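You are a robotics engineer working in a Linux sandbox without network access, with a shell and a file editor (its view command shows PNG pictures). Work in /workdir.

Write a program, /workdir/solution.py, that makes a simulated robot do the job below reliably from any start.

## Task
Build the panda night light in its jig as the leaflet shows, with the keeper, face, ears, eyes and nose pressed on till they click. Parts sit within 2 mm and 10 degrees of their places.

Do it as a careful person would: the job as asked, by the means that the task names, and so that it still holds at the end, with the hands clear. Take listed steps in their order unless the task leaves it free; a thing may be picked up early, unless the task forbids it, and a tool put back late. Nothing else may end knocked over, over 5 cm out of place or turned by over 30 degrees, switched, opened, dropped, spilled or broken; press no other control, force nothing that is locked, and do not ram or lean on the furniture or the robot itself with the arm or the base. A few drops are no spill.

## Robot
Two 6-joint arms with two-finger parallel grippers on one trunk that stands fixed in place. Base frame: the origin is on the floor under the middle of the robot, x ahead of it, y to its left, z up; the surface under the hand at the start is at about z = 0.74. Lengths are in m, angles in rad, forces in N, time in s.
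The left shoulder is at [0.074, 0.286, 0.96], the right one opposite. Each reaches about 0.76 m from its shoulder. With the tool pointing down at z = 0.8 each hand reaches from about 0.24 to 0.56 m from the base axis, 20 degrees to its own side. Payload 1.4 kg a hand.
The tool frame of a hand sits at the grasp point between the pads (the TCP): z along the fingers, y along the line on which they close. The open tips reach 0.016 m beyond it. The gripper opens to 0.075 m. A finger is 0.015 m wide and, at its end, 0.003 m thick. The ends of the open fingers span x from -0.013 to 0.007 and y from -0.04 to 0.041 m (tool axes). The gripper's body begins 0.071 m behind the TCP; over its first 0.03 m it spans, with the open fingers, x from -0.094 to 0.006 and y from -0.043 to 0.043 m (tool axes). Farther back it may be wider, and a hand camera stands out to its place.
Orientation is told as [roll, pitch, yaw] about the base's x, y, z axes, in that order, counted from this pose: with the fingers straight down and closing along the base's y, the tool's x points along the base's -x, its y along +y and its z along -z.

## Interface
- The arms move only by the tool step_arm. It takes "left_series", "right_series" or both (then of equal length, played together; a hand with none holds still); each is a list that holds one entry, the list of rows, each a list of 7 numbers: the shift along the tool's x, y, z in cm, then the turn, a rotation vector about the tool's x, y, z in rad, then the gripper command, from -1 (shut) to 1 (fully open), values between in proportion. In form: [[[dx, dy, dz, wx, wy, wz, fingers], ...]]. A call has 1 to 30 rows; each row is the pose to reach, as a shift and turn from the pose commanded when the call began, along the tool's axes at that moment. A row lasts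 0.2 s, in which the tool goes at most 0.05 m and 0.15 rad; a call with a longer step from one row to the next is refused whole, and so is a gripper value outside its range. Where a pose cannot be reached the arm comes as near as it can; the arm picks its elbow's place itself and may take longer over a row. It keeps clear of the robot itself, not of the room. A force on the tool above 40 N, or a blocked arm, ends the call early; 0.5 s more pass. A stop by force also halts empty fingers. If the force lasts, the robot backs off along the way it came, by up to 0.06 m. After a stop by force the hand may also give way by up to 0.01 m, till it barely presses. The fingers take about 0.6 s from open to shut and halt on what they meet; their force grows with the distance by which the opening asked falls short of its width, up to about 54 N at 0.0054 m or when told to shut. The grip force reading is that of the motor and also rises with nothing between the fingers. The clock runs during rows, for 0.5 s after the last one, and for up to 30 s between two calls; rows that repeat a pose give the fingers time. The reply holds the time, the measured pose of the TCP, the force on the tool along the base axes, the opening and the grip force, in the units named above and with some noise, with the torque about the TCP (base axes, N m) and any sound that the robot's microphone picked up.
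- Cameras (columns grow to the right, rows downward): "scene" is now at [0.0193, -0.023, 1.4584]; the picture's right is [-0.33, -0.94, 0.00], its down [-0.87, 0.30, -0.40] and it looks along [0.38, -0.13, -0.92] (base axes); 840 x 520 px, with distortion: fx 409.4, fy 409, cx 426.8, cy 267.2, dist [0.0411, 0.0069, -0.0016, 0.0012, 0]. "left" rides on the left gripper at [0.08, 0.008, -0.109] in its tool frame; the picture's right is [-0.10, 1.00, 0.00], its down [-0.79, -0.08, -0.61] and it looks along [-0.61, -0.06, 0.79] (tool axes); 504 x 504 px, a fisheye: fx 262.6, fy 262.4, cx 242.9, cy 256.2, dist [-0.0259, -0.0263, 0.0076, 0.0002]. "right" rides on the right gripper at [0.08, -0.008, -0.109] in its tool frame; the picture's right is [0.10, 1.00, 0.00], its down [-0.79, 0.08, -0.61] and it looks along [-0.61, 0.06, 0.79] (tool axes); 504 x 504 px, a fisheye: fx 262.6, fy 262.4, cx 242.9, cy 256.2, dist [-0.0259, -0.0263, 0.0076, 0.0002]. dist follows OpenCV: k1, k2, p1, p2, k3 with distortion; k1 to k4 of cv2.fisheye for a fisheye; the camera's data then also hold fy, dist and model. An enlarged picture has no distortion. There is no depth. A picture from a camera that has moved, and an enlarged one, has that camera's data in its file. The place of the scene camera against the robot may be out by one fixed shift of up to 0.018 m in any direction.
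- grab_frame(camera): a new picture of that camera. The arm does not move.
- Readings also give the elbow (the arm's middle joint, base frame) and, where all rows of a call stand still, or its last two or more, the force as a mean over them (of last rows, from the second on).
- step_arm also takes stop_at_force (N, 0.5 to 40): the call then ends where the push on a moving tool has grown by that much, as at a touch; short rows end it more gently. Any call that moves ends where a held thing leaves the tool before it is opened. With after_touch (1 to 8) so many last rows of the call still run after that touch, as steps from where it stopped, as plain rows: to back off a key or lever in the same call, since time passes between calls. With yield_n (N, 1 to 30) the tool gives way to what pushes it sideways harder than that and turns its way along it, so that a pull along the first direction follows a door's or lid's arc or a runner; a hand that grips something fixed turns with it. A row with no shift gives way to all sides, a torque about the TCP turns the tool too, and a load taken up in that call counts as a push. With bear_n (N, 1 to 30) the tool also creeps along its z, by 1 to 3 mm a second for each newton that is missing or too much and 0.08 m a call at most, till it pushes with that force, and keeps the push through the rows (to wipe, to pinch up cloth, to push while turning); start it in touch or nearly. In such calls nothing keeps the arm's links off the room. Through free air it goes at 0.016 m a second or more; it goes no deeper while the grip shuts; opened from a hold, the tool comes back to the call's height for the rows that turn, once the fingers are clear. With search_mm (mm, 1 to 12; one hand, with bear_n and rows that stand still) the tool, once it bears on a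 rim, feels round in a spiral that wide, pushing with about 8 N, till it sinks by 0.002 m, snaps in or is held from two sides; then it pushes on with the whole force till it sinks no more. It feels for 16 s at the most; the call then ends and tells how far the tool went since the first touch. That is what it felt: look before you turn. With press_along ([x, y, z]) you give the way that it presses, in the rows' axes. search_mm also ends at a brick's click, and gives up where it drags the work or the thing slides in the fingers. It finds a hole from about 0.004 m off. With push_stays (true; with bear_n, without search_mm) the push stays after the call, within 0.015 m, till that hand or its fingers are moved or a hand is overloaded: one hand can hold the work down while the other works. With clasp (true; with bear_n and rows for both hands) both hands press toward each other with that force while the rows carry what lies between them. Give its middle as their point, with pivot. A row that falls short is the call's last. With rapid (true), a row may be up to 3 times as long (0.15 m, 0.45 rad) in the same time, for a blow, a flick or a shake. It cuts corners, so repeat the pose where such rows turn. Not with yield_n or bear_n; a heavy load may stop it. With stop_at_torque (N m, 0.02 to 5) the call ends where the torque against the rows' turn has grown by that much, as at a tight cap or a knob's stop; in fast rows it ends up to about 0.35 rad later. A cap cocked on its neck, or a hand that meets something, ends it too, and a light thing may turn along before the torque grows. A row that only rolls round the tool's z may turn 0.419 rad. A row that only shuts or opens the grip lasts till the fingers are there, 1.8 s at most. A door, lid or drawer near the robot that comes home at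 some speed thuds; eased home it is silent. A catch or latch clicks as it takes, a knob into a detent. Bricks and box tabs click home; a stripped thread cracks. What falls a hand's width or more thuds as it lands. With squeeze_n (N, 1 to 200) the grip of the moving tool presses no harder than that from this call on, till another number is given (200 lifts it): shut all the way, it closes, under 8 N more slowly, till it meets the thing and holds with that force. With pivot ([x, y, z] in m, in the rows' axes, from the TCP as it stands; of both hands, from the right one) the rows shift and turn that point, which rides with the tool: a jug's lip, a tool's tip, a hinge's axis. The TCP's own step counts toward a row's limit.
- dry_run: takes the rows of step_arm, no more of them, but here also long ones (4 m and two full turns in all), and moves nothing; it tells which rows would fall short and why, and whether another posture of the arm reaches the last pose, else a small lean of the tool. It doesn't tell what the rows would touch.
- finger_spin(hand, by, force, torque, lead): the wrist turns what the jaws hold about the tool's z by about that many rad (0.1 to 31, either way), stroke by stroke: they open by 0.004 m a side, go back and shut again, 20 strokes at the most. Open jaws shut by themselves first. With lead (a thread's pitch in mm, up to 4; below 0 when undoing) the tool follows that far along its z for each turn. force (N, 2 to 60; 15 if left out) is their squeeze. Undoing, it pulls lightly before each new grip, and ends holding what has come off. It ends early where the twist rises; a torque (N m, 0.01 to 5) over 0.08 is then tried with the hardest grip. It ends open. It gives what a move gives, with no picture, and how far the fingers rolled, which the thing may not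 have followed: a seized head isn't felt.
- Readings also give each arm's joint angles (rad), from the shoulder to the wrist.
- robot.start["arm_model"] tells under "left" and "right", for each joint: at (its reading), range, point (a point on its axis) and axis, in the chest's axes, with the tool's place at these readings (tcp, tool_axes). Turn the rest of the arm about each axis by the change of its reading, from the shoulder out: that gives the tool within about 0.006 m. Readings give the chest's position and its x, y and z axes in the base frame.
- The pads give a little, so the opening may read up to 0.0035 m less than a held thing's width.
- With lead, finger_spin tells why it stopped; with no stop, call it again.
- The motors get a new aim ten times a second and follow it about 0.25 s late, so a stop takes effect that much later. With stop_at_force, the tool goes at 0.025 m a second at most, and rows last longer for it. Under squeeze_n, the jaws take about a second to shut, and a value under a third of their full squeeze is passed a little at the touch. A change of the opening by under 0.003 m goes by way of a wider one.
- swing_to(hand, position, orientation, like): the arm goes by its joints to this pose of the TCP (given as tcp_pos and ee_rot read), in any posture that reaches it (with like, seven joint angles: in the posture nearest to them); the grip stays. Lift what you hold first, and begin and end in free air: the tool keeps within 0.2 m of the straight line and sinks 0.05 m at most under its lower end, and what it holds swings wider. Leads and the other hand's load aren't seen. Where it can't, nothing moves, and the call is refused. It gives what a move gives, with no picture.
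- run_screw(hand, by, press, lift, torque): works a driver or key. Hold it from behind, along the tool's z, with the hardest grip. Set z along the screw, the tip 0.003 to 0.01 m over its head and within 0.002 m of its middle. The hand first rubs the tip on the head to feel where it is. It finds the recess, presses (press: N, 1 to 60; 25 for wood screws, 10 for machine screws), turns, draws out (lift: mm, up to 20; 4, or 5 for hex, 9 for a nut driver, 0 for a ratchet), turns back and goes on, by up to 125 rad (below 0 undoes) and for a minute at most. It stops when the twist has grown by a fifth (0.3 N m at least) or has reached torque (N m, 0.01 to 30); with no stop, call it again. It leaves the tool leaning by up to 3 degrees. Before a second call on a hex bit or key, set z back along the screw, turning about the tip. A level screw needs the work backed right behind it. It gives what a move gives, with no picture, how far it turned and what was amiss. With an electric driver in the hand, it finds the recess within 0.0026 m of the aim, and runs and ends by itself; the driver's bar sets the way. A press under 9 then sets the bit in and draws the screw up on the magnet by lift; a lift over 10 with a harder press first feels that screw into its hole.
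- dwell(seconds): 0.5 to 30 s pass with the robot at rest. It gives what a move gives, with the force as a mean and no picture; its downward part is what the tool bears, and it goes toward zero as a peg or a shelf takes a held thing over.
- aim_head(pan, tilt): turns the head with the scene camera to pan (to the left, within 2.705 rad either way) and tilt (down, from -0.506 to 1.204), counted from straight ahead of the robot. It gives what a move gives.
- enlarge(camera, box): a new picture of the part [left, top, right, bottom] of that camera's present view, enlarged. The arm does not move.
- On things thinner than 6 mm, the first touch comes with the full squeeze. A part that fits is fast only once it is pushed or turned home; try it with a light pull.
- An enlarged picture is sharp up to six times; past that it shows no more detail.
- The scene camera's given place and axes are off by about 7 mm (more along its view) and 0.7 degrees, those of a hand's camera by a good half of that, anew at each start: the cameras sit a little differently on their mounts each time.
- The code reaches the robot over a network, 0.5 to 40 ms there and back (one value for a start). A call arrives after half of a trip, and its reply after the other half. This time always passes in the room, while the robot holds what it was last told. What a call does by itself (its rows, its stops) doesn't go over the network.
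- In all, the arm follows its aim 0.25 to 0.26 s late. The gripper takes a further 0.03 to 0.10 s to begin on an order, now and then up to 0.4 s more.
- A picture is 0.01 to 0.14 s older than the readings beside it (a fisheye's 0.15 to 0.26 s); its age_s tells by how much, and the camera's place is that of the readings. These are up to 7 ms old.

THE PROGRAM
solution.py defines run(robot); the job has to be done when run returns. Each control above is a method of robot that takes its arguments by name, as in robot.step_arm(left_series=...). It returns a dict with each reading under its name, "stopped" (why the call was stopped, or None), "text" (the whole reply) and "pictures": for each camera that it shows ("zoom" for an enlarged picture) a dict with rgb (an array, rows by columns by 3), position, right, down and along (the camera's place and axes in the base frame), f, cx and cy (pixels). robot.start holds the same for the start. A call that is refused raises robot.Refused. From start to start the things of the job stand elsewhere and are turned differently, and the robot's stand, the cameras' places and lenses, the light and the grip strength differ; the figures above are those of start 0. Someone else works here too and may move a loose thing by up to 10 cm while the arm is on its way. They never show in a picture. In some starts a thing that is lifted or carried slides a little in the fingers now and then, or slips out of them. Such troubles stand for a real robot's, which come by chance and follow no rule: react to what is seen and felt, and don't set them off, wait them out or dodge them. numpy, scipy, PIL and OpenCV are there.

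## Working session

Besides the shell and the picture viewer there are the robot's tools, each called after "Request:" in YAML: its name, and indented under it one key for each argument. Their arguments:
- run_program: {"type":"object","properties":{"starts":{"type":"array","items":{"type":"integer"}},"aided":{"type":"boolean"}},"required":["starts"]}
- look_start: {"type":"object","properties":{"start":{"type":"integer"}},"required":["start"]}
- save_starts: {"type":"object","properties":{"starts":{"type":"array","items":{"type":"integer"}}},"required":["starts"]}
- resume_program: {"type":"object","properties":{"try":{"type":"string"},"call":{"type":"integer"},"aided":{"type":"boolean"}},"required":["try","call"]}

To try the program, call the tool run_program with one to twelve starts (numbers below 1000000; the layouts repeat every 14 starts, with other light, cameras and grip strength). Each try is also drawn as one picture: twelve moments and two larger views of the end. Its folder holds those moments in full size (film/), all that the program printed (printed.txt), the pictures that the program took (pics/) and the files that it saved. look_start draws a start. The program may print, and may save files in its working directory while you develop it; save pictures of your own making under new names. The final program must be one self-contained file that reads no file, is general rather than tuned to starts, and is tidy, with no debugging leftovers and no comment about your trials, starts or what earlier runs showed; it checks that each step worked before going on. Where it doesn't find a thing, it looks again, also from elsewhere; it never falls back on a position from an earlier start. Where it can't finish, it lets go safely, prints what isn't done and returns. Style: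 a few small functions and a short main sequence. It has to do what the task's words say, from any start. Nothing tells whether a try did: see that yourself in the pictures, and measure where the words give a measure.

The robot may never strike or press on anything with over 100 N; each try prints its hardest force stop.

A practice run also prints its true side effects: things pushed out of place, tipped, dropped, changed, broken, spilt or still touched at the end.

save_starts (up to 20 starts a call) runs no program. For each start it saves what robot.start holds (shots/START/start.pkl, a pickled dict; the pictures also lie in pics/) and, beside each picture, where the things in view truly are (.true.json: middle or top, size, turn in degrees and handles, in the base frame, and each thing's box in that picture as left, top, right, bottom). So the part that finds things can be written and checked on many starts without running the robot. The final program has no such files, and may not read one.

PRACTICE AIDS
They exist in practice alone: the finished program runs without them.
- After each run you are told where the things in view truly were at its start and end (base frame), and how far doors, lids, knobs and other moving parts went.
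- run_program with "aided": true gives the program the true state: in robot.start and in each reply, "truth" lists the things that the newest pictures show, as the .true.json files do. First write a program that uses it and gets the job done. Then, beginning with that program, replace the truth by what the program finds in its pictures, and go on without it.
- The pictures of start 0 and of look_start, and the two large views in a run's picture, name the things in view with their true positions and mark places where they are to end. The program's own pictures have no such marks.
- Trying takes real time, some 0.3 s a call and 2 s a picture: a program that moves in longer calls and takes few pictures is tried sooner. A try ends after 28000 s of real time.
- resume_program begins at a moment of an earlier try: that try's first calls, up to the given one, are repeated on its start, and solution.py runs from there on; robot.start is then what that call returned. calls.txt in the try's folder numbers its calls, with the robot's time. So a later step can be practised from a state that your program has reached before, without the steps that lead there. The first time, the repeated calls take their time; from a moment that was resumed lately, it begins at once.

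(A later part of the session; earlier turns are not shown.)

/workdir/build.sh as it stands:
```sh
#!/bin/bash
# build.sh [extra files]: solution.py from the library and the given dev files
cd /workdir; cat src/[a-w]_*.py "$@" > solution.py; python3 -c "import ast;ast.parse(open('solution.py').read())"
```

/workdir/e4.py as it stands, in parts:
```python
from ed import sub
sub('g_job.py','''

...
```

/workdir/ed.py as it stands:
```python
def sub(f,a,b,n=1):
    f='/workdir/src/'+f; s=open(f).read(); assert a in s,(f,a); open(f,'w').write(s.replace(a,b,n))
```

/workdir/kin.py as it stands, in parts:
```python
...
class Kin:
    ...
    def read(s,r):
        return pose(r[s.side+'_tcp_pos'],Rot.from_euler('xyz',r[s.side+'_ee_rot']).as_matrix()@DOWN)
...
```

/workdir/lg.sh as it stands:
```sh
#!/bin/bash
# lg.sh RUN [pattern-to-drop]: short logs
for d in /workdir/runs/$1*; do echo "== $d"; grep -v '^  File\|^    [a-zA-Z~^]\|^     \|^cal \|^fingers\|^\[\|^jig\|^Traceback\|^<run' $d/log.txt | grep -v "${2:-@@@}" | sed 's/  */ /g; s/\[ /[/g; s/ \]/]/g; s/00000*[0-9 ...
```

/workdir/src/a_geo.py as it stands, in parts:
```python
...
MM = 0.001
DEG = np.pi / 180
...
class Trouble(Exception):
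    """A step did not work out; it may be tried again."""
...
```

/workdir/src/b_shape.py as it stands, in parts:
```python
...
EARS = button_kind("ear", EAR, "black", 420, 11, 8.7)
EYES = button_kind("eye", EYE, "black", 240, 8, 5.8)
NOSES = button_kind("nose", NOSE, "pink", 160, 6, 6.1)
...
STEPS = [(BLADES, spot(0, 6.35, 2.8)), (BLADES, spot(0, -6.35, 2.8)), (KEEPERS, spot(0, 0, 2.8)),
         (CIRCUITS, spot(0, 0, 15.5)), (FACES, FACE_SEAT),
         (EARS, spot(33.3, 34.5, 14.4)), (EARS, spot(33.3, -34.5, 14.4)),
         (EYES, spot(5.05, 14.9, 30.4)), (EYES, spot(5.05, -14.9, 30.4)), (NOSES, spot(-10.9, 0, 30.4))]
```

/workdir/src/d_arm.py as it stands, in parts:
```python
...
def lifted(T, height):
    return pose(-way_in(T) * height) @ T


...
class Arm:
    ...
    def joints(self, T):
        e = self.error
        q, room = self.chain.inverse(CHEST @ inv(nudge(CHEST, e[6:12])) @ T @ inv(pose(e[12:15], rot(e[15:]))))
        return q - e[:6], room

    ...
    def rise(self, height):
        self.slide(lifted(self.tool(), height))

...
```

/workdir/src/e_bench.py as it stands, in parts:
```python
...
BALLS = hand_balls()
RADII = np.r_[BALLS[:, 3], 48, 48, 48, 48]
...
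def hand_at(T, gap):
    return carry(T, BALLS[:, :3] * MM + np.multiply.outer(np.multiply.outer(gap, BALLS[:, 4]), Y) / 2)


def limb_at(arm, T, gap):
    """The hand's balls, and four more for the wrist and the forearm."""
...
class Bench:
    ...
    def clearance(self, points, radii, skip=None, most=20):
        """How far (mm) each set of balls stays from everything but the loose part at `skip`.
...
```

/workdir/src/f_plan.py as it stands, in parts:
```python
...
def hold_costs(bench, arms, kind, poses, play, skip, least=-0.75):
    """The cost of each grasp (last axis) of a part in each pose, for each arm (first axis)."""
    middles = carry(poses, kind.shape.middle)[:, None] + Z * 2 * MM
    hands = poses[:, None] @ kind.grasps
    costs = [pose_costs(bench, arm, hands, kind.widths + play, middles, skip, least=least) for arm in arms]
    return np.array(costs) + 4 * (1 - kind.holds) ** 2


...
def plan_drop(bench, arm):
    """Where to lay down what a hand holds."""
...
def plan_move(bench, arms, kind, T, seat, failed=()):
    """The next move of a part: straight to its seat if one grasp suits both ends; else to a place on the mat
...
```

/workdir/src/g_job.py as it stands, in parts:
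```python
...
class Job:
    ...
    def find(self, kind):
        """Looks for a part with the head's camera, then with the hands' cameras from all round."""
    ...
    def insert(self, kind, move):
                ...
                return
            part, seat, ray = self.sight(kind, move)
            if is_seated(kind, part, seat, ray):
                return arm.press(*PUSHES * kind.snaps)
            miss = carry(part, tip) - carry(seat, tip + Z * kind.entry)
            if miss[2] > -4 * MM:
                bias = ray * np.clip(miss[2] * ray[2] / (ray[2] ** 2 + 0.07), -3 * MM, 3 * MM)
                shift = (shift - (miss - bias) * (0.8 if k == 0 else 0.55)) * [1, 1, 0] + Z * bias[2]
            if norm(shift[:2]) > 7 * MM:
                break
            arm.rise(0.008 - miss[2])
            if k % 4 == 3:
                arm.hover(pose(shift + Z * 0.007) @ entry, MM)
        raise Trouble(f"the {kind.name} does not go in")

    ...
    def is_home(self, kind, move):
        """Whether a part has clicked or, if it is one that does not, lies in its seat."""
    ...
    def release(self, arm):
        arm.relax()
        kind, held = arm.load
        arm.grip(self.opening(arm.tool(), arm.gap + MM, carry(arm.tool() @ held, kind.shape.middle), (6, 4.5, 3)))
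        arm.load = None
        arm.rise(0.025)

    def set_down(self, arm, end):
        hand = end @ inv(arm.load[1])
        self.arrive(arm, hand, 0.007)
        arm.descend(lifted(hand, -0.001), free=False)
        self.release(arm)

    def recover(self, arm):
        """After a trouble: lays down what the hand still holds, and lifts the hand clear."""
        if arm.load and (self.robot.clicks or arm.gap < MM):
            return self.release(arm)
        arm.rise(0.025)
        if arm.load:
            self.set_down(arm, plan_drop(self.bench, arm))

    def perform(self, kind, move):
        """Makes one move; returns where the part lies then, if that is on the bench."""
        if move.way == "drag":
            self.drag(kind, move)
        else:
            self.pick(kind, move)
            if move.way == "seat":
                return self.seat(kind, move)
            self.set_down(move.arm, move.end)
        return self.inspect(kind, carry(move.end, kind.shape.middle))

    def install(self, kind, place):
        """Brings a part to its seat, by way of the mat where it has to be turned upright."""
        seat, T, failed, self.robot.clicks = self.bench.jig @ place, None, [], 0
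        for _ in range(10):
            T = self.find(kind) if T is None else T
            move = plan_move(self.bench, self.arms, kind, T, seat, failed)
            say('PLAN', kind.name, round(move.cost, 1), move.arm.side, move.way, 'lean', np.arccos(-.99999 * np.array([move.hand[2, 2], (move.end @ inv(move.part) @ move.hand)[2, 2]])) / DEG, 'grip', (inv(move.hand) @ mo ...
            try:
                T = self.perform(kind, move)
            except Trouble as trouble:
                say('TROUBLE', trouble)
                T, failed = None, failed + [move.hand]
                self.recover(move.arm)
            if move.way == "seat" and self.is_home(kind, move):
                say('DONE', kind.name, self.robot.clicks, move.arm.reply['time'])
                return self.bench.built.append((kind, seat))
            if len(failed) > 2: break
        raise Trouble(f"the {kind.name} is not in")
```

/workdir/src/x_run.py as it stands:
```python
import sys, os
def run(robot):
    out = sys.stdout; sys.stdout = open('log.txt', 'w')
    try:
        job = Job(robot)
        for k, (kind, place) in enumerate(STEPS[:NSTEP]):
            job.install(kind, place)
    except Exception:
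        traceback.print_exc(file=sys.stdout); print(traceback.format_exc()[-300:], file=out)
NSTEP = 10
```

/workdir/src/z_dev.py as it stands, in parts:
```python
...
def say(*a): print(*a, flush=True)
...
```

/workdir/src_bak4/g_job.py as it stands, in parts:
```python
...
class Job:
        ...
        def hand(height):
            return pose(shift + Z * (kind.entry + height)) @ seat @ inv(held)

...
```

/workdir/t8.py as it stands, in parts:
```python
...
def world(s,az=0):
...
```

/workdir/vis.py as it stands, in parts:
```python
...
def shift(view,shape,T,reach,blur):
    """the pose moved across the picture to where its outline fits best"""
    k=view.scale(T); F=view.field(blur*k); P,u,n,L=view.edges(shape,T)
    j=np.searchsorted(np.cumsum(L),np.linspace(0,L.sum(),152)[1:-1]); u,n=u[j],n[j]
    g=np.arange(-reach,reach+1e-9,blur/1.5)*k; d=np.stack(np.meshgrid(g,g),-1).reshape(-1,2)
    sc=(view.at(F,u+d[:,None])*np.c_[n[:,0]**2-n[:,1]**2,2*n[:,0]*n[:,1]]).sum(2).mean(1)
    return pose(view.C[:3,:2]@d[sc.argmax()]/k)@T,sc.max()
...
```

```bash
cd /workdir && cat > t15.py <<'EOF'
from t8 import *
for s in (11,12,13):
    B,arms,parts=world(s)
    print(s,'leaflet',(inv(B.jig)@B.leaflet)[:3,3]/MM, [(k.name,(inv(B.jig)@T)[:3,3].round(3)*1000) for k,T in parts if k in (EARS,EYES,NOSES)])
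    for kind,place in STEPS[:5]: B.built.append((kind,B.jig@place))
    for kind,place in STEPS[5:]:
        ends=B.jig@place@kind.spins
        put=hold_costs(B,arms,kind,ends,4*MM,None,0.5)
        lowest = (hand_at(kind.grasps, kind.widths)[..., 2] - BALLS[:, 3] * MM)[:, BALLS[:, 2] > -25].min(1)
        put[..., lowest < kind.foot + 0.7 * MM] = np.inf
        for a,arm in enumerate(arms):
            i,g=np.unravel_index(put[a].argmin(),put[a].shape); H=ends[i]@kind.grasps[g]
            print('  ',kind.name,arm.side,put[a].min().round(1),np.isfinite(put[a]).sum(),H[:3,2],H[:3,0],arm.joints(H)[1],arm.joints(lifted(H,.03))[1],B.clearance(limb_at(arm,H[None],.026),RADII))
EOF
python3 t15.py
```

```text
11 leaflet [160.   0. -32.] [('ear', array([-150.,  -79.,  -26.])), ('ear', array([-20., 184., -13.])), ('eye', array([-153., -203.,  -26.])), ('nose', array([  11., -123.,  -14.])), ('eye', array([ 58., -40., -14.]))]
   ear left 10.9 1 [ 0.43  0.25 -0.87] [-0.75 -0.43 -0.5 ] 0.16653425819527193 0.12767752246872163 [1.12]
   ear right inf 0 [0.13 0.   0.99] [ 0.99  0.   -0.13] -0.9627032079761071 -0.9269161331815978 [-238.17]
   ear left 9.8 2 [ 0.35 -0.35 -0.87] [-0.61  0.61 -0.5 ] 0.19274373889396942 0.15911104312439164 [1.31]
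   ear right inf 0 [0.13 0.   0.99] [ 0.99  0.   -0.13] -0.9933671334672749 -0.9567224898568407 [-238.11]
   eye left 2.5 38 [-0.   -0.26 -0.97] [-0.   -0.97  0.26] 0.1672717290820791 0.159598717602999 [2.01]
   eye right 10.1 2 [ 0.43  0.25 -0.87] [-0.75 -0.43 -0.5 ] 0.0939775211758955 0.03766654739566613 [0.71]
   eye left 3.6 26 [-0.   -0.38 -0.92] [-0.   -0.92  0.38] 0.13567343748751393 0.13567343748751393 [1.8]
   eye right 6.3 8 [ 0.43  0.25 -0.87] [-0.75 -0.43 -0.5 ] 0.208151804615152 0.17066941014166534 [0.71]
   nose left 3.0 58 [-0.   -0.26 -0.97] [-0.   -0.97  0.26] 0.12761720100787377 0.12761720100787377 [2.16]
   nose right 5.5 6 [ 0.43  0.25 -0.87] [-0.75 -0.43 -0.5 ] 0.22903628782965826 0.19336881363913325 [0.86]
12 leaflet [160.   0. -32.] [('ear', array([ -85., -164.,  -13.])), ('ear', array([-67.,  73., -13.])), ('eye', array([-160., -135.,  -26.])), ('eye', array([-53., -23., -14.])), ('nose', array([ 96., -12., -26.]))]
   ear left inf 0 [0.13 0.   0.99] [ 0.99  0.   -0.13] -0.9892211032419091 -0.9526840878262901 [-238.12]
   ear right 9.4 2 [ 0.35  0.35 -0.87] [-0.61 -0.61 -0.5 ] 0.21769069002910432 0.18610097565364733 [1.31]
   ear left inf 0 [0.13 0.   0.99] [ 0.99  0.   -0.13] -0.9584154579637956 -0.922768517341866 [-238.18]
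   ear right 10.2 1 [ 0.43 -0.25 -0.87] [-0.75  0.43 -0.5 ] 0.19770989758103322 0.16225511979409032 [1.12]
   eye left 7.0 4 [ 0.43 -0.25 -0.87] [-0.75  0.43 -0.5 ] 0.17454400455377175 0.1332408187186427 [0.71]
   eye right 3.2 33 [ 0.    0.38 -0.92] [0.   0.92 0.38] 0.15514329502128854 0.15514329502128854 [1.8]
   eye left inf 0 [0.13 0.   0.99] [ 0.99  0.   -0.13] -0.9715245818395328 -0.9342103778515718 [-223.63]
   eye right 2.2 40 [ 0.    0.26 -0.97] [0.   0.97 0.26] 0.1863080465127651 0.17630320619618503 [2.01]
   nose left 6.0 4 [ 0.43 -0.25 -0.87] [-0.75  0.43 -0.5 ] 0.1954645628601228 0.1565086260083046 [0.86]
   nose right 2.5 66 [ 0.    0.26 -0.97] [0.   0.97 0.26] 0.146748149008173 0.146748149008173 [2.16]
13 leaflet [160.   0. -32.] [('ear', array([  22., -261.,  -22.])), ('ear', array([-130.,   24.,  -13.])), ('eye', array([ 90.,  34., -26.])), ('eye', array([ -44., -268.,  -27.])), ('nose', array([-155.,  -19.,  -26.]))]
   ear left inf 0 [0.13 0.   0.99] [ 0.99  0.   -0.13] -1.010868422896943 -0.9738357608570054 [-238.08]
   ear right inf 0 [0.13 0.   0.99] [ 0.99  0.   -0.13] -0.9853521508788907 -0.9489318879801927 [-238.13]
   ear left inf 0 [0.13 0.   0.99] [ 0.99  0.   -0.13] -0.9810865913208604 -0.9447749249944393 [-238.14]
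   ear right inf 0 [0.13 0.   0.99] [ 0.99  0.   -0.13] -1.014808536200267 -0.9777027639953222 [-238.07]
   eye left 4.0 20 [ 0.43  0.25 -0.87] [0.75 0.43 0.5 ] 0.159510402593928 0.159510402593928 [1.59]
   eye right 5.3 13 [ 0.53 -0.3  -0.79] [ 0.69 -0.4   0.61] 0.16616415132123583 0.14550533183327977 [1.39]
   eye left 5.8 12 [ 0.43 -0.25 -0.87] [-0.75  0.43 -0.5 ] 0.23966640787567592 0.20497579081167558 [0.71]
   eye right 3.9 24 [ 0.33 -0.19 -0.92] [ 0.8  -0.46  0.38] 0.12602419262400955 0.12602419262400955 [1.8]
   nose left 3.4 26 [ 0.43  0.25 -0.87] [0.75 0.43 0.5 ] 0.20430694121013468 0.17911548880897513 [1.74]
   nose right 2.8 31 [ 0.33 -0.19 -0.92] [ 0.8  -0.46  0.38] 0.1713876720945844 0.16384794407115924 [1.95]
```

View /workdir/shots/13/pics/000_scene.png

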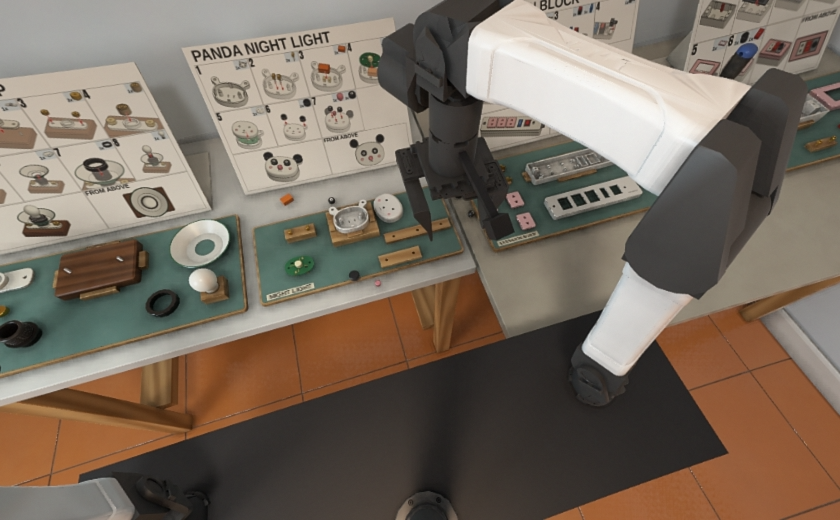

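```bash
cd /workdir && cat > /tmp/e.py <<'EOF'
from ed import sub
s=open('src/g_job.py').read()
a=s.index('    def recover(self, arm):'); b=s.index('    def perform(')
s=s[:a]+'''    def recover(self):
        """Lays down what a hand still holds after a trouble."""
        for arm in self.arms:
            if arm.load and (self.robot.clicks or arm.gap < MM):
                self.release(arm)
            elif arm.load:
                arm.rise(0.025)
                self.set_down(arm, plan_drop(self.bench, arm))

'''+s[b:]
a=s.index('    def install(')
s=s[:a]+'''    def install(self, kind, place):
        """Brings a part to its seat, by way of the mat where it has to be turned upright."""
        seat, T, move, failed, self.robot.clicks = self.bench.jig @ place, None, None, [], 0
        for _ in range(12):
            try:
                self.recover()
                if move and move.way == "seat" and self.is_home(kind, move):
                    say('DONE', kind.name, self.robot.clicks, move.arm.reply['time'])
                    return self.bench.built.append((kind, seat))
                move = plan_move(self.bench, self.arms, kind, self.find(kind) if T is None else T, seat, failed)
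                say('PLAN', kind.name, round(move.cost, 1), move.arm.side, move.way, 'lean', np.arccos(-.99999 * np.array([move.hand[2, 2], (move.end @ inv(move.part) @ move.hand)[2, 2]])) / DEG, 'grip', (inv(move.hand) @ move.part)[:3, 3] / MM, move.width, 'endtilt', round(np.arccos(move.end[2, 2] * .99999) / DEG), 't', move.arm.reply['time'])
                T = self.perform(kind, move)
            except Trouble as trouble:
                say('TROUBLE', trouble)
                T, failed = None, failed + [move.hand if move else np.eye(4)]
            if len(failed) > 3: break
        raise Trouble(f"the {kind.name} is not in")
'''
open('src/g_job.py','w').write(s)
sub('g_job.py','''            if norm(shift[:2]) > 7 * MM:
                break
            arm.rise(0.008 - miss[2])
''','''            arm.rise(0.008 - miss[2])
            if norm(shift[:2]) > 7 * MM:
                break
''')
EOF
PYTHONPATH=. python3 /tmp/e.py; ./build.sh src/z_dev.py src/x_run.py
```

```text
(no output)
```

Request:
run_program:
  starts: [33,37,35,30,32,36]
  aided: true

```text
start 33: the program ran to its end; ended at 1258 s after 433 calls; force stops 0; side effects: none; picture: runs/027_start33/film.png
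truly, at the start (base frame, m): green circuit board middle [0.365, 0.075, 0.766], turned -90.0 degrees; flat mains blade middle [0.445, 0.079, 0.766], turned -90.0 degrees; flat mains blade middle [0.445, 0.041, 0.766], turned -90.0 degrees; orange pin keeper middle [0.287, 0.138, 0.746], turned 95.0 degrees; white panda face middle [0.451, -0.164, 0.76], turned -105.0 degrees; black panda ear middle [0.273, -0.201, 0.748], turned 39.0 degrees; black panda ear middle [0.391, 0.139, 0.761], turned -179.0 degrees; panda eye middle [0.372, 0.023, 0.759], turned 180.0 degrees; panda eye middle [0.32, -0.204, 0.759], turned 38.0 degrees; pink panda nose middle [0.308, -0.248, 0.759], turned -148.0 degrees; round white bulb middle [0.357, 0.245, 0.791], turned -90.0 degrees; night light back shell middle [0.441, -0.055, 0.783], turned -90.0 degrees; pink outlet face middle [0.39, -0.365, 0.758], turned -90.0 degrees; night light work board middle [0.4, -0.055, 0.759], turned -90.0 degrees; enamel lamp shade middle [0.475, 0.265, 0.763], turned -90.0 degrees; pink outlet face middle [0.327, -0.43, 0.758], turned -90.0 degrees
truly, at the end (base frame, m): green circuit board middle [0.436, -0.055, 0.793], turned 89.0 degrees; orange pin keeper middle [0.436, -0.055, 0.781], turned -89.0 degrees; white panda face middle [0.436, -0.055, 0.795], turned -90.0 degrees; black panda ear middle [0.47, -0.021, 0.789], turned 145.0 degrees; black panda ear middle [0.469, -0.09, 0.789], turned -167.0 degrees; panda eye middle [0.441, -0.07, 0.804], turned -50.0 degrees; panda eye middle [0.441, -0.04, 0.804], turned 53.0 degrees; pink panda nose middle [0.425, -0.055, 0.804], turned 73.0 degrees; night light back shell middle [0.441, -0.055, 0.783], turned -90.0 degrees; night light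 work board middle [0.4, -0.055, 0.759], turned -90.0 degrees; night light leaflet middle [0.684, -0.032, 0.873], turned -91.0 degrees; round white bulb middle [0.357, 0.245, 0.791], turned -90.0 degrees; black shade ring middle [0.36, 0.345, 0.758], turned -90.0 degrees; pink outlet face middle [0.39, -0.365, 0.758], turned -90.0 degrees; enamel lamp shade middle [0.475, 0.265, 0.763], turned -90.0 degrees; shaded lamp work board middle [0.425, 0.46, 0.757], turned -90.0 degrees

start 37: the program ran to its end; ended at 99 s after 38 calls; force stops 0; side effects: none; picture: runs/027_start37/film.png
truly, at the start (base frame, m): green circuit board middle [0.265, 0.125, 0.766], turned -90.0 degrees; flat mains blade middle [0.345, 0.129, 0.766], turned -90.0 degrees; flat mains blade middle [0.345, 0.091, 0.766], turned -90.0 degrees; orange pin keeper middle [0.391, 0.036, 0.758], turned 3.0 degrees; white panda face middle [0.214, -0.183, 0.76], turned 84.0 degrees; black panda ear middle [0.412, -0.088, 0.748], turned 127.0 degrees; black panda ear middle [0.338, -0.181, 0.761], turned -32.0 degrees; panda eye middle [0.364, -0.086, 0.759], turned 115.0 degrees; panda eye middle [0.205, 0.107, 0.759], turned 77.0 degrees; pink panda nose middle [0.282, -0.034, 0.759], turned 72.0 degrees; night light back shell middle [0.341, -0.005, 0.783], turned -90.0 degrees; round white bulb middle [0.257, 0.295, 0.791], turned -90.0 degrees; night light work board middle [0.3, -0.005, 0.759], turned -90.0 degrees; enamel lamp shade middle [0.375, 0.315, 0.763], turned -90.0 degrees; pink outlet face middle [0.29, -0.315, 0.758], turned -90.0 degrees; brass contact strip middle [0.35, -0.35, 0.761], turned -90.0 degrees
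truly, at the end (base frame, m): green circuit board middle [0.265, 0.125, 0.766], turned -90.0 degrees; flat mains blade middle [0.345, 0.129, 0.766], turned -90.0 degrees; flat mains blade middle [0.345, 0.091, 0.766], turned -90.0 degrees; orange pin keeper middle [0.391, 0.036, 0.758], turned 3.0 degrees; white panda face middle [0.214, -0.183, 0.76], turned 84.0 degrees; black panda ear middle [0.412, -0.088, 0.748], turned 127.0 degrees; black panda ear middle [0.338, -0.181, 0.761], turned -32.0 degrees; panda eye middle [0.364, -0.086, 0.759], turned 115.0 degrees; panda eye middle [0.205, 0.107, 0.759], turned 77.0 degrees; pink panda nose middle [0.282, -0.034, 0.759], turned 72.0 degrees; night light back shell middle [0.341, -0.005, 0.783], turned -90.0 degrees; night light work board middle [0.3, -0.005, 0.759], turned -90.0 degrees; pink outlet face middle [0.29, -0.315, 0.758], turned -90.0 degrees; round white bulb middle [0.257, 0.295, 0.791], turned -90.0 degrees; brass contact strip middle [0.35, -0.35, 0.761], turned -90.0 degrees; black shade ring middle [0.26, 0.395, 0.758], turned -90.0 degrees
list()))
              ~~~~~~~~~~~~~~~~~~~^^^^^^^^^^^^^^^^^^^^^^^^^^^^^^^^^^^^^^^^^^^^^^^^^^^^^^^^^^^^^^^^^^^^^^^^^
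  File "solution.py", line 472, in call
    raise Trouble(f"{name} was refused: {refusal}") from refusal
<run_path>.Trouble: swing_to was refused: it found no way there; nothing moved

start 35: the program ran to its end; ended at 87 s after 35 calls; force stops 0; side effects: none; picture: runs/027_start35/film.png
truly, at the start (base frame, m): green circuit board middle [0.365, 0.025, 0.766], turned -90.0 degrees; flat mains blade middle [0.445, 0.029, 0.766], turned -90.0 degrees; flat mains blade middle [0.445, -0.009, 0.766], turned -90.0 degrees; orange pin keeper middle [0.337, -0.048, 0.758], turned 179.0 degrees; white panda face middle [0.472, -0.282, 0.76], turned 36.0 degrees; black panda ear middle [0.35, -0.108, 0.761], turned -26.0 degrees; black panda ear middle [0.278, -0.236, 0.748], turned -43.0 degrees; panda eye middle [0.292, 0.008, 0.747], turned 135.0 degrees; panda eye middle [0.383, -0.379, 0.746], turned 123.0 degrees; pink panda nose middle [0.317, -0.31, 0.759], turned -60.0 degrees; black shade ring middle [0.36, 0.295, 0.758], turned -90.0 degrees; shaded lamp work board middle [0.425, 0.41, 0.757], turned -90.0 degrees; round white bulb middle [0.357, 0.195, 0.791], turned -90.0 degrees; pink outlet face middle [0.39, -0.415, 0.758], turned -90.0 degrees; lamp plinth middle [0.475, 0.41, 0.769], turned -90.0 degrees; pink outlet face middle [0.327, -0.48, 0.758], turned -90.0 degrees
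truly, at the end (base frame, m): green circuit board middle [0.365, 0.025, 0.766], turned -90.0 degrees; flat mains blade middle [0.445, 0.029, 0.766], turned -90.0 degrees; flat mains blade middle [0.445, -0.009, 0.766], turned -90.0 degrees; orange pin keeper middle [0.337, -0.048, 0.758], turned 179.0 degrees; white panda face middle [0.472, -0.282, 0.76], turned 36.0 degrees; black panda ear middle [0.35, -0.108, 0.761], turned -26.0 degrees; black panda ear middle [0.278, -0.236, 0.748], turned -43.0 degrees; panda eye middle [0.292, 0.008, 0.747], turned 135.0 degrees; panda eye middle [0.383, -0.379, 0.746], turned 123.0 degrees; pink panda nose middle [0.317, -0.31, 0.759], turned -60.0 degrees; night light work board middle [0.4, -0.105, 0.759], turned -90.0 degrees; night light back shell middle [0.441, -0.105, 0.783], turned -90.0 degrees; pink outlet face middle [0.39, -0.415, 0.758], turned -90.0 degrees; pink outlet face middle [0.327, -0.48, 0.758], turned -90.0 degrees; black shade ring middle [0.36, 0.295, 0.758], turned -90.0 degrees; pink outlet face middle [0.39, -0.48, 0.758], turned -90.0 degrees
: [rows]}, **options))
              ~~~~~~~~~~~~~~~~~~~^^^^^^^^^^^^^^^^^^^^^^^^^^^^^^^^^^^^^^^^^^^^^^
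  File "solution.py", line 472, in call
    raise Trouble(f"{name} was refused: {refusal}") from refusal
<run_path>.Trouble: step_arm was refused: row 1 steps farther than a row can; nothing moved

start 30: the program ran to its end; ended at 440 s after 178 calls; force stops 0; side effects: panda back was pushed out of place; panda back is still touched; picture: runs/027_start30/film.png
truly, at the start (base frame, m): green circuit board middle [0.365, 0.025, 0.766], turned -90.0 degrees; orange pin keeper middle [0.29, -0.027, 0.752], turned 53.0 degrees; white panda face middle [0.307, -0.288, 0.76], turned 103.0 degrees; black panda ear middle [0.41, -0.284, 0.761], turned 95.0 degrees; black panda ear middle [0.405, -0.184, 0.761], turned -81.0 degrees; panda eye middle [0.45, -0.346, 0.748], turned 1.0 degrees; panda eye middle [0.281, -0.098, 0.747], turned 172.0 degrees; round white bulb middle [0.357, 0.195, 0.791], turned -90.0 degrees; night light back shell middle [0.441, -0.105, 0.783], turned -90.0 degrees; night light work board middle [0.4, -0.105, 0.759], turned -90.0 degrees; enamel lamp shade middle [0.475, 0.215, 0.763], turned -90.0 degrees; black shade ring middle [0.36, 0.295, 0.758], turned -90.0 degrees; pink outlet face middle [0.39, -0.415, 0.758], turned -90.0 degrees; pink outlet face middle [0.327, -0.48, 0.758], turned -90.0 degrees; pink outlet face middle [0.39, -0.48, 0.758], turned -90.0 degrees; brass contact strip middle [0.45, -0.45, 0.761], turned -90.0 degrees
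truly, at the end (base frame, m): green circuit board middle [0.365, 0.025, 0.766], turned -90.0 degrees; orange pin keeper middle [0.438, -0.112, 0.83], turned -166.0 degrees; white panda face middle [0.307, -0.288, 0.76], turned 103.0 degrees; black panda ear middle [0.41, -0.284, 0.761], turned 95.0 degrees; black panda ear middle [0.405, -0.184, 0.761], turned -80.0 degrees; panda eye middle [0.45, -0.346, 0.748], turned 1.0 degrees; panda eye middle [0.281, -0.098, 0.747], turned 172.0 degrees; pink panda nose middle [0.515, -0.262, 0.747], turned -56.0 degrees; night light back shell middle [0.439, -0.117, 0.828], turned -165.0 degrees; night light work board middle [0.4, -0.105, 0.759], turned -90.0 degrees; night light leaflet middle [0.667, -0.106, 0.873], turned -91.0 degrees; round white bulb middle [0.357, 0.195, 0.791], turned -90.0 degrees; black shade ring middle [0.36, 0.295, 0.758], turned -90.0 degrees; pink outlet face middle [0.39, -0.415, 0.758], turned -90.0 degrees; enamel lamp shade middle [0.475, 0.215, 0.763], turned -90.0 degrees; shaded lamp work board middle [0.425, 0.41, 0.757], turned -90.0 degrees
Traceback (most recent call last):
  File "solution.py", line 1495, in run
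    job.install(kind, place)
    ~~~~~~~~~~~^^^^^^^^^^^^^
  File "solution.py", line 1467, in install
    raise Trouble(f"the {kind.name} is not in")
<run_path>.Trouble: the keeper is not in

start 32: the program ran to its end; ended at 1316 s after 459 calls; force stops 0; side effects: panda back was pushed out of place; panda back was dropped, not set down; picture: runs/027_start32/film.png
truly, at the start (base frame, m): green circuit board middle [0.415, 0.125, 0.766], turned -90.0 degrees; flat mains blade middle [0.495, 0.129, 0.766], turned -90.0 degrees; orange pin keeper middle [0.517, 0.167, 0.758], turned -152.0 degrees; white panda face middle [0.538, -0.161, 0.76], turned -168.0 degrees; black panda ear middle [0.329, 0.025, 0.748], turned -112.0 degrees; black panda ear middle [0.392, 0.065, 0.761], turned 174.0 degrees; panda eye middle [0.496, -0.223, 0.758], turned -179.0 degrees; panda eye middle [0.59, -0.074, 0.746], turned -49.0 degrees; pink panda nose middle [0.572, -0.01, 0.747], turned 136.0 degrees; black shade ring middle [0.41, 0.395, 0.758], turned -90.0 degrees; round white bulb middle [0.407, 0.295, 0.791], turned -90.0 degrees; night light work board middle [0.45, -0.005, 0.759], turned -90.0 degrees; night light back shell middle [0.491, -0.005, 0.783], turned -90.0 degrees; shaded lamp work board middle [0.475, 0.51, 0.757], turned -90.0 degrees; pink outlet face middle [0.44, -0.315, 0.758], turned -90.0 degrees; pink outlet face middle [0.377, -0.38, 0.758], turned -90.0 degrees
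truly, at the end (base frame, m): green circuit board middle [0.458, 0.172, 0.758], turned 66.0 degrees; orange pin keeper middle [0.277, -0.393, 0.762], turned -27.0 degrees; white panda face middle [0.538, -0.161, 0.76], turned -168.0 degrees; black panda ear middle [0.329, 0.025, 0.748], turned -112.0 degrees; black panda ear middle [0.392, 0.065, 0.761], turned 174.0 degrees; panda eye middle [0.496, -0.223, 0.758], turned -179.0 degrees; panda eye middle [0.59, -0.074, 0.746], turned -49.0 degrees; pink panda nose middle [0.572, -0.01, 0.747], turned 136.0 degrees; night light work board middle [0.45, -0.005, 0.759], turned -90.0 degrees; night light leaflet middle [0.74, 0.034, 0.873], turned -93.0 degrees; night light back shell middle [0.275, -0.398, 0.761], turned 153.0 degrees; round white bulb middle [0.407, 0.295, 0.791], turned -90.0 degrees; enamel lamp shade middle [0.525, 0.315, 0.763], turned -90.0 degrees; pink outlet face middle [0.377, -0.38, 0.758], turned -90.0 degrees; pink outlet face middle [0.44, -0.315, 0.758], turned -90.0 degrees; upper block shell middle [0.393, -0.555, 0.759], turned -90.0 degrees
Traceback (most recent call last):
  File "solution.py", line 1495, in run
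    job.install(kind, place)
    ~~~~~~~~~~~^^^^^^^^^^^^^
  File "solution.py", line 1467, in install
    raise Trouble(f"the {kind.name} is not in")
<run_path>.Trouble: the circuit board is not in

start 36: the program ran to its end; ended at 2629 s after 724 calls; force stops 0; side effects: none; picture: runs/027_start36/film.png
truly, at the start (base frame, m): green circuit board middle [0.315, 0.075, 0.766], turned -90.0 degrees; flat mains blade middle [0.395, 0.079, 0.766], turned -90.0 degrees; flat mains blade middle [0.395, 0.041, 0.766], turned -90.0 degrees; orange pin keeper middle [0.471, 0.157, 0.746], turned 12.0 degrees; white panda face middle [0.292, -0.022, 0.76], turned -143.0 degrees; black panda ear middle [0.239, -0.272, 0.748], turned -32.0 degrees; black panda ear middle [0.417, -0.174, 0.761], turned -66.0 degrees; panda eye middle [0.368, -0.237, 0.759], turned -60.0 degrees; panda eye middle [0.463, -0.06, 0.747], turned -104.0 degrees; pink panda nose middle [0.416, 0.139, 0.759], turned -49.0 degrees; round white bulb middle [0.307, 0.245, 0.791], turned -90.0 degrees; night light back shell middle [0.391, -0.055, 0.783], turned -90.0 degrees; pink outlet face middle [0.34, -0.365, 0.758], turned -90.0 degrees; night light work board middle [0.35, -0.055, 0.759], turned -90.0 degrees; enamel lamp shade middle [0.425, 0.265, 0.763], turned -90.0 degrees; brass contact strip middle [0.4, -0.4, 0.761], turned -90.0 degrees
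truly, at the end (base frame, m): green circuit board middle [0.386, -0.055, 0.793], turned 88.0 degrees; orange pin keeper middle [0.386, -0.055, 0.781], turned -93.0 degrees; white panda face middle [0.386, -0.055, 0.795], turned -93.0 degrees; black panda ear middle [0.417, -0.091, 0.789], turned -75.0 degrees; black panda ear middle [0.42, -0.022, 0.789], turned -79.0 degrees; panda eye middle [0.391, -0.041, 0.804], turned -114.0 degrees; panda eye middle [0.395, -0.058, 0.809], turned -99.0 degrees; pink panda nose middle [0.416, 0.139, 0.759], turned -49.0 degrees; pink outlet face middle [0.34, -0.365, 0.758], turned -90.0 degrees; pink outlet face middle [0.34, -0.43, 0.758], turned -90.0 degrees; brass contact strip middle [0.4, -0.4, 0.761], turned -90.0 degrees; pink outlet face middle [0.277, -0.43, 0.758], turned -90.0 degrees; brass contact strip middle [0.44, -0.4, 0.761], turned -90.0 degrees; upper block shell middle [0.293, -0.605, 0.759], turned -90.0 degrees; lower block shell middle [0.4, -0.605, 0.765], turned -90.0 degrees; extension block work board middle [0.355, -0.605, 0.775], turned -90.0 degrees
Traceback (most recent call last):
  File "solution.py", line 1495, in run
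    job.install(kind, place)
    ~~~~~~~~~~~^^^^^^^^^^^^^
  File "solution.py", line 1467, in install
    raise Trouble(f"the {kind.name} is not in")
<run_path>.Trouble: the eye is not in
```

```bash
cd /workdir; ./lg.sh 027_start33 '^seen\|^  held\|^  gap\|^inspect\|^  press\|^  left' | cut -c1-140
```

```text
== /workdir/runs/027_start33
PLAN blade 4.7 left seat lean [7.48 7.5] grip [-0.48 0. 18.97] 0.0058 endtilt 0 t 132.3
 pick 0.8 [0.94 -3. 1.26 0.23 0.39 2.02] 0.0218
 sight [0.64 0.76] seat [2.01 0.13 1.91] part [-1.59 0.61 23.97 -0.7 0.67 -0.29]
 PECK 0 depth 6.6 18.2 shift [0. 0. 0.]
 sight [0.57 0.71] seat [0.68 0.33 0.64] part [-0.95 0.54 1.38 0.14 0.32 -0.16]
 sits 0.49 [-0.16 0.02 0.17 0.08 -0.32 -0.46]
DONE blade 0 195.7
PLAN blade 4.7 left seat lean [14.98 15.] grip [0.04 0. 18.86] 0.0058 endtilt 0 t 216.6
 pick 0.84 [-1.83 2.47 0.63 0.33 0.1 1.81] 0.0108
 sight [0.52 0.73] seat [2.25 1.77 1.68] part [-2.21 -1.51 23.07 -0.76 1.78 -0.85]
 PECK 0 depth 0.2 0.4 shift [0. 0. 0.]
 sight [0.51 0.73] seat [0.27 1.27 0.4] part [1.33 -0.54 18.79 -0.98 -0.44 -0.37]
 PECK 1 depth 0.5 0.7 shift [-1.5 0.6 0.43]
 sight [0.51 0.74] seat [0.38 1.8 0.74] part [1.13 -0.43 18.9 -1.39 -1.04 -0.59]
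 PECK 2 depth 7.5 19.0 shift [-2.58 1.02 0.53]
 sight [0.55 0.7] seat [-1.2 0.46 0.28] part [-1.1 -0.42 1. -0.59 -0.52 -0.87]
 sits 0.51 [-0.49 -0.05 -0.09 -0.72 -0.5 -0.47]
DONE blade 0 312.0
PLAN keeper 17.8 right mat lean [15.16 15.] grip [0.47 0. 18.7] 0.0258 endtilt 30 t 323.3
 pick 0.94 [-5.68 4.24 2.1 -0.43 0.87 1.01] 0.0308
PLAN keeper 3.8 right seat lean [7.55 7.5] grip [1.23 0. 18.85] 0.017 endtilt 0 t 409.8
 pick 0.92 [2.21 -6.35 0.73 0.07 0.13 -0.27] 0.022
 sight [0.6 0.69] seat [-0.56 0.71 1.] part [0.76 -1.32 15.1 0.63 -0.84 -0.32]
 text 468.2 heard: snap
 PECK 0 depth 6.4 9.1 shift [0. 0. 0.]
DONE keeper 1 473.5
PLAN circuit board 1.4 right seat lean [0.4 0.26] grip [-4. 0. 22.1] 0.0131 endtilt 0 t 479.5
 pick 0.96 [3.5 -2.74 0.7 -0.01 0.3 0.39] 0.0251
 sight [0.49 0.63] seat [-1.32 1.4 -0.53] part [0.31 -1.26 11.96 1.21 0.2 -0.01]
 PECK 0 depth 4.6 4.4 shift [0. 0. 0.]
 sight [0.5 0.68] seat [-0.97 0.65 0.67] part [0.13 -0.15 -0.53 1.01 0.42 -0.65]
 sits 1.05 [-0.26 0.25 0.69 0.82 -0.07 1.01]
DONE circuit board 0 563.3
PLAN face 1.1 right seat lean [0.39 0.26] grip [-1. 0. 18.6] 0.06 endtilt 0 t 578.0
 pick 1.03 [0.46 -1.7 0.22 -0.26 -0.22 0.05] 0.065
 sight [0.56 0.6] seat [0.87 -0.95 1.12] part [-0.76 0.09 11.52 -0.35 0.25 -1.42]
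 PECK 0 depth -0.0 0.7 shift [0. 0. 0.]
 sight [0.58 0.54] seat [0.1 -0.59 0.06] part [1.25 1.17 5.32 0.43 -1.51 -0.55]
 text 634.2 heard: snap
 PECK 1 depth 3.1 5.7 shift [-0.92 -1.08 0.29]
DONE face 1 639.3
PLAN ear 1.0 right seat lean [14.82 15.] grip [3.13 -0. 17.2] 0.022 endtilt 0 t 645.4
 pick 0.95 [-3.99 -3.54 0.41 -0.81 -1.02 -0.56] 0.034
 hold 9.8 2.4 4.4 [-18. -0. 30.4] [0.63 -0.18 -0.76] [0.13 0.22 -0.97]
 text 723.8 the left forearm leant on something, up to 4 N
 holding [4.7 -4.6 2.91 -0.36 -1.12 0.47]
 sight [0.76 0.76] seat [-0.63 0.63 0.75] part [3.17 -2.87 12.83 1.16 -0.11 -0.94]
 PECK 0 depth 2.3 2.1 shift [0. 0. 0.]
 sight [0.77 0.77] seat [0.3 -0.33 0.77] part [-1.55 2.3 3.94 0.72 -0.35 0.08]
 text 751.9 heard: snap
 PECK 1 depth 3.9 6.0 shift [1.8 -0.63 -1.81]
DONE ear 1 757.0
PLAN ear 3.2 right seat lean [22.51 22.5] grip [0.34 0. 19.02] 0.022 endtilt 0 t 773.1
 pick 0.94 [-5. 3.52 0.21 -0.91 -0.78 0.24] 0.038
 hold 1.8 0.8 0.9 [-3. 25. 30.4] [0.17 -0.38 -0.91] [-0.19 0.33 -0.92]
 holding [-0.03 0.13 1.25 -0.77 0.41 -0.31]
 sight [0.86 0.86] seat [-0.82 -2.22 0.23] part [1.64 1. 12.48 -4.09 -2.99 0.11]
 PECK 0 depth 1.0 5.5 shift [0. 0. 0.]
 sight [0.84 0.84] seat [-0.46 -2.59 1.08] part [0.65 -1.3 -0.52 -0.65 -0.44 -0.01]
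 sits 0.91 [-0.26 -0.51 0.07 -1.47 1.43 -0.33]
 hold 1.7 0.5 0.9 [-3. 25. 30.4] [0.41 -0.07 -0.91] [0. 0.26 -0.97]
 holding [0.26 -0.33 0.93 0.06 -0.21 -0.14]
 text 925.1 heard: snap
DONE ear 1 926.8
PLAN eye 1.9 right seat lean [7.41 7.5] grip [-4.38 -0. 17.88] 0.016 endtilt 0 t 946.6
 pick 0.97 [-1.76 1.92 -0.11 0.13 -0.55 -0.39] 0.032
 sight [0.73 0.74] seat [-3.28 1.16 -0.44] part [3.63 -1.95 13.14 -2.39 -0.62 -0.87]
 text 995.3 heard: snap
 text 996.4 heard: pop
 PECK 0 depth 5.3 5.4 shift [0. 0. 0.]
 sight [0.71 0.71] seat [-1.9 -0.52 0.33] part [0.26 -0.44 -0.06 -1.13 -0.14 -0.09]
 text 1000.0 heard: snap
 text 1001.1 heard: pop
 sits 1.06 [-0.38 0.86 0.67 0.95 0.63 -0.09]
 text 1034.2 heard: snap
DONE eye 1 1036.1
PLAN eye 1.9 right seat lean [7.44 7.5] grip [-4.38 0. 17.88] 0.016 endtilt 0 t 1042.2
 pick 0.99 [2.01 -1.98 -0.67 0.49 0.85 -0.52] 0.032
 sight [0.89 0.89] seat [-0.58 -1.38 0.07] part [0.15 0.93 11.9 -1.19 -0.22 -1.11]
 PECK 0 depth 2.0 1.1 shift [0. 0. 0.]
 sight [0.88 0.88] seat [-1.61 -0.09 0.45] part [1.5 1.16 4.38 -0.43 -0.24 0.36]
 text 1135.7 heard: snap
 text 1136.6 heard: pop
 PECK 1 depth 5.4 4.7 shift [-0.99 -1.35 -1.5]
 sight [0.88 0.88] seat [-1.38 -0.4 0.57] part [0.29 -1.02 -0.73 -0.05 -0.04 0.27]
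 text 1140.1 heard: snap
 text 1141.2 heard: pop
 text 1142.3 heard: snap
DONE eye 1 1144.0
PLAN nose 1.8 right seat lean [7.44 7.5] grip [-4.4 0. 18.02] 0.012 endtilt 0 t 1155.0
 pick 0.92 [-1.61 2.22 0.11 -0.33 0.69 -0.05] 0.028
 sight [0.82 0.82] seat [0.35 -2.06 0.63] part [-0.21 2.75 12.51 1.93 0.54 -0.08]
 PECK 0 depth 1.9 1.7 shift [0. 0. 0.]
 sight [0.85 0.85] seat [-0.27 -1.43 1.] part [2.23 0.8 3.78 -1.21 -1.17 0.04]
 text 1220.6 heard: snap
 PECK 1 depth 4.4 5.1 shift [-2.29 0.01 -2.05]
 text 1222.7 heard: pop
 sits 0.89 [0.2 -0.03 0.05 0.94 -0.21 0.09]
 text 1255.7 heard: snap
DONE nose 1 1257.8
```

View /workdir/runs/027_start33/film.png

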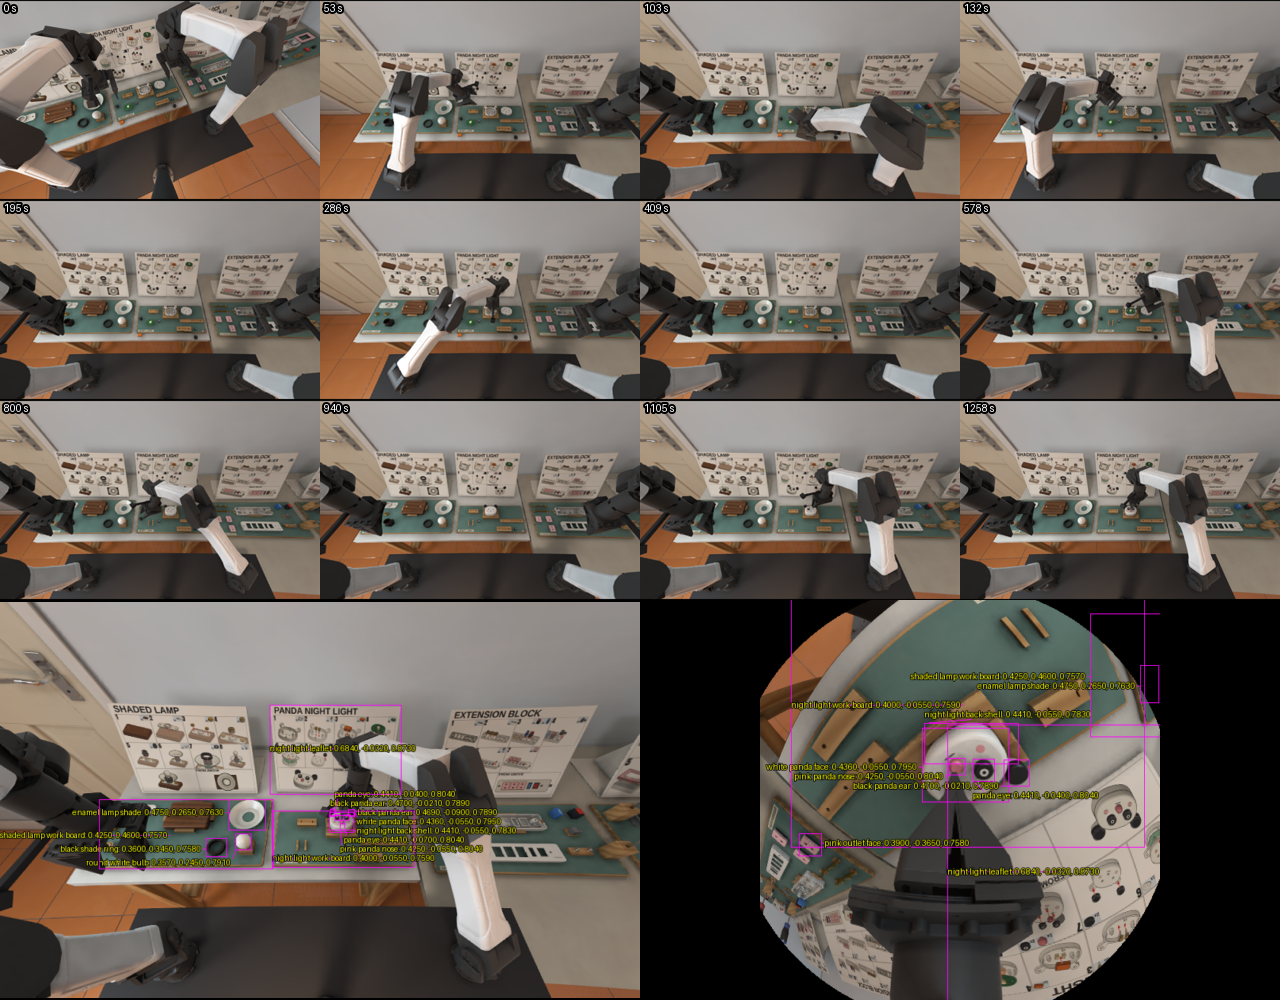

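```bash
cd /workdir && for s in 37 35; do echo == $s; cut -c1-160 runs/027_start$s/log.txt | grep -v '^    [~^ ]' | tail -22; tail -5 runs/027_start$s/calls.txt | cut -c1-400; done
```

```text
== 37
The above exception was the direct cause of the following exception:

Traceback (most recent call last):
  File "solution.py", line 1493, in run
    job = Job(robot)
  File "solution.py", line 1056, in __init__
    self.calibrate(arm)
  File "solution.py", line 1118, in calibrate
    self.travel(arm, q)
  File "solution.py", line 1067, in travel
    self.follow(arm, q)
  File "solution.py", line 1070, in follow
    arm.play(np.repeat(route(self.bench, arm, q), 2, axis=0), 0.025 if arm.load else 0.04)
  File "solution.py", line 592, in play
    self.resync()
  File "solution.py", line 598, in resync
    self.swing(self.q)
  File "solution.py", line 571, in swing
    self.note(self.robot.swing_to(hand=self.side, position=T[:3, 3].tolist(), orientation=turned.tolist()))
  File "solution.py", line 472, in call
    raise Trouble(f"{name} was refused: {refusal}") from refusal
<run_path>.Trouble: swing_to was refused: it found no way there; nothing moved
32 84.3 s enlarge
33 89.3 s step_arm
34 89.3 s enlarge
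35 97.1 s step_arm
36 99.1 s step_arm
== 35
Refused: row 1 steps farther than a row can; nothing moved

The above exception was the direct cause of the following exception:

Traceback (most recent call last):
  File "solution.py", line 1493, in run
    job = Job(robot)
  File "solution.py", line 1056, in __init__
    self.calibrate(arm)
  File "solution.py", line 1118, in calibrate
    self.travel(arm, q)
  File "solution.py", line 1067, in travel
    self.follow(arm, q)
  File "solution.py", line 1070, in follow
    arm.play(np.repeat(route(self.bench, arm, q), 2, axis=0), 0.025 if arm.load else 0.04)
  File "solution.py", line 584, in play
    self.note(self.robot.step_arm(**{self.side + "_series": [rows]}, **options))
  File "solution.py", line 472, in call
    raise Trouble(f"{name} was refused: {refusal}") from refusal
<run_path>.Trouble: step_arm was refused: row 1 steps farther than a row can; nothing moved
29 71.8 s enlarge
30 79.7 s step_arm
31 79.8 s enlarge
32 86.0 s step_arm
33 86.8 s swing_to
```

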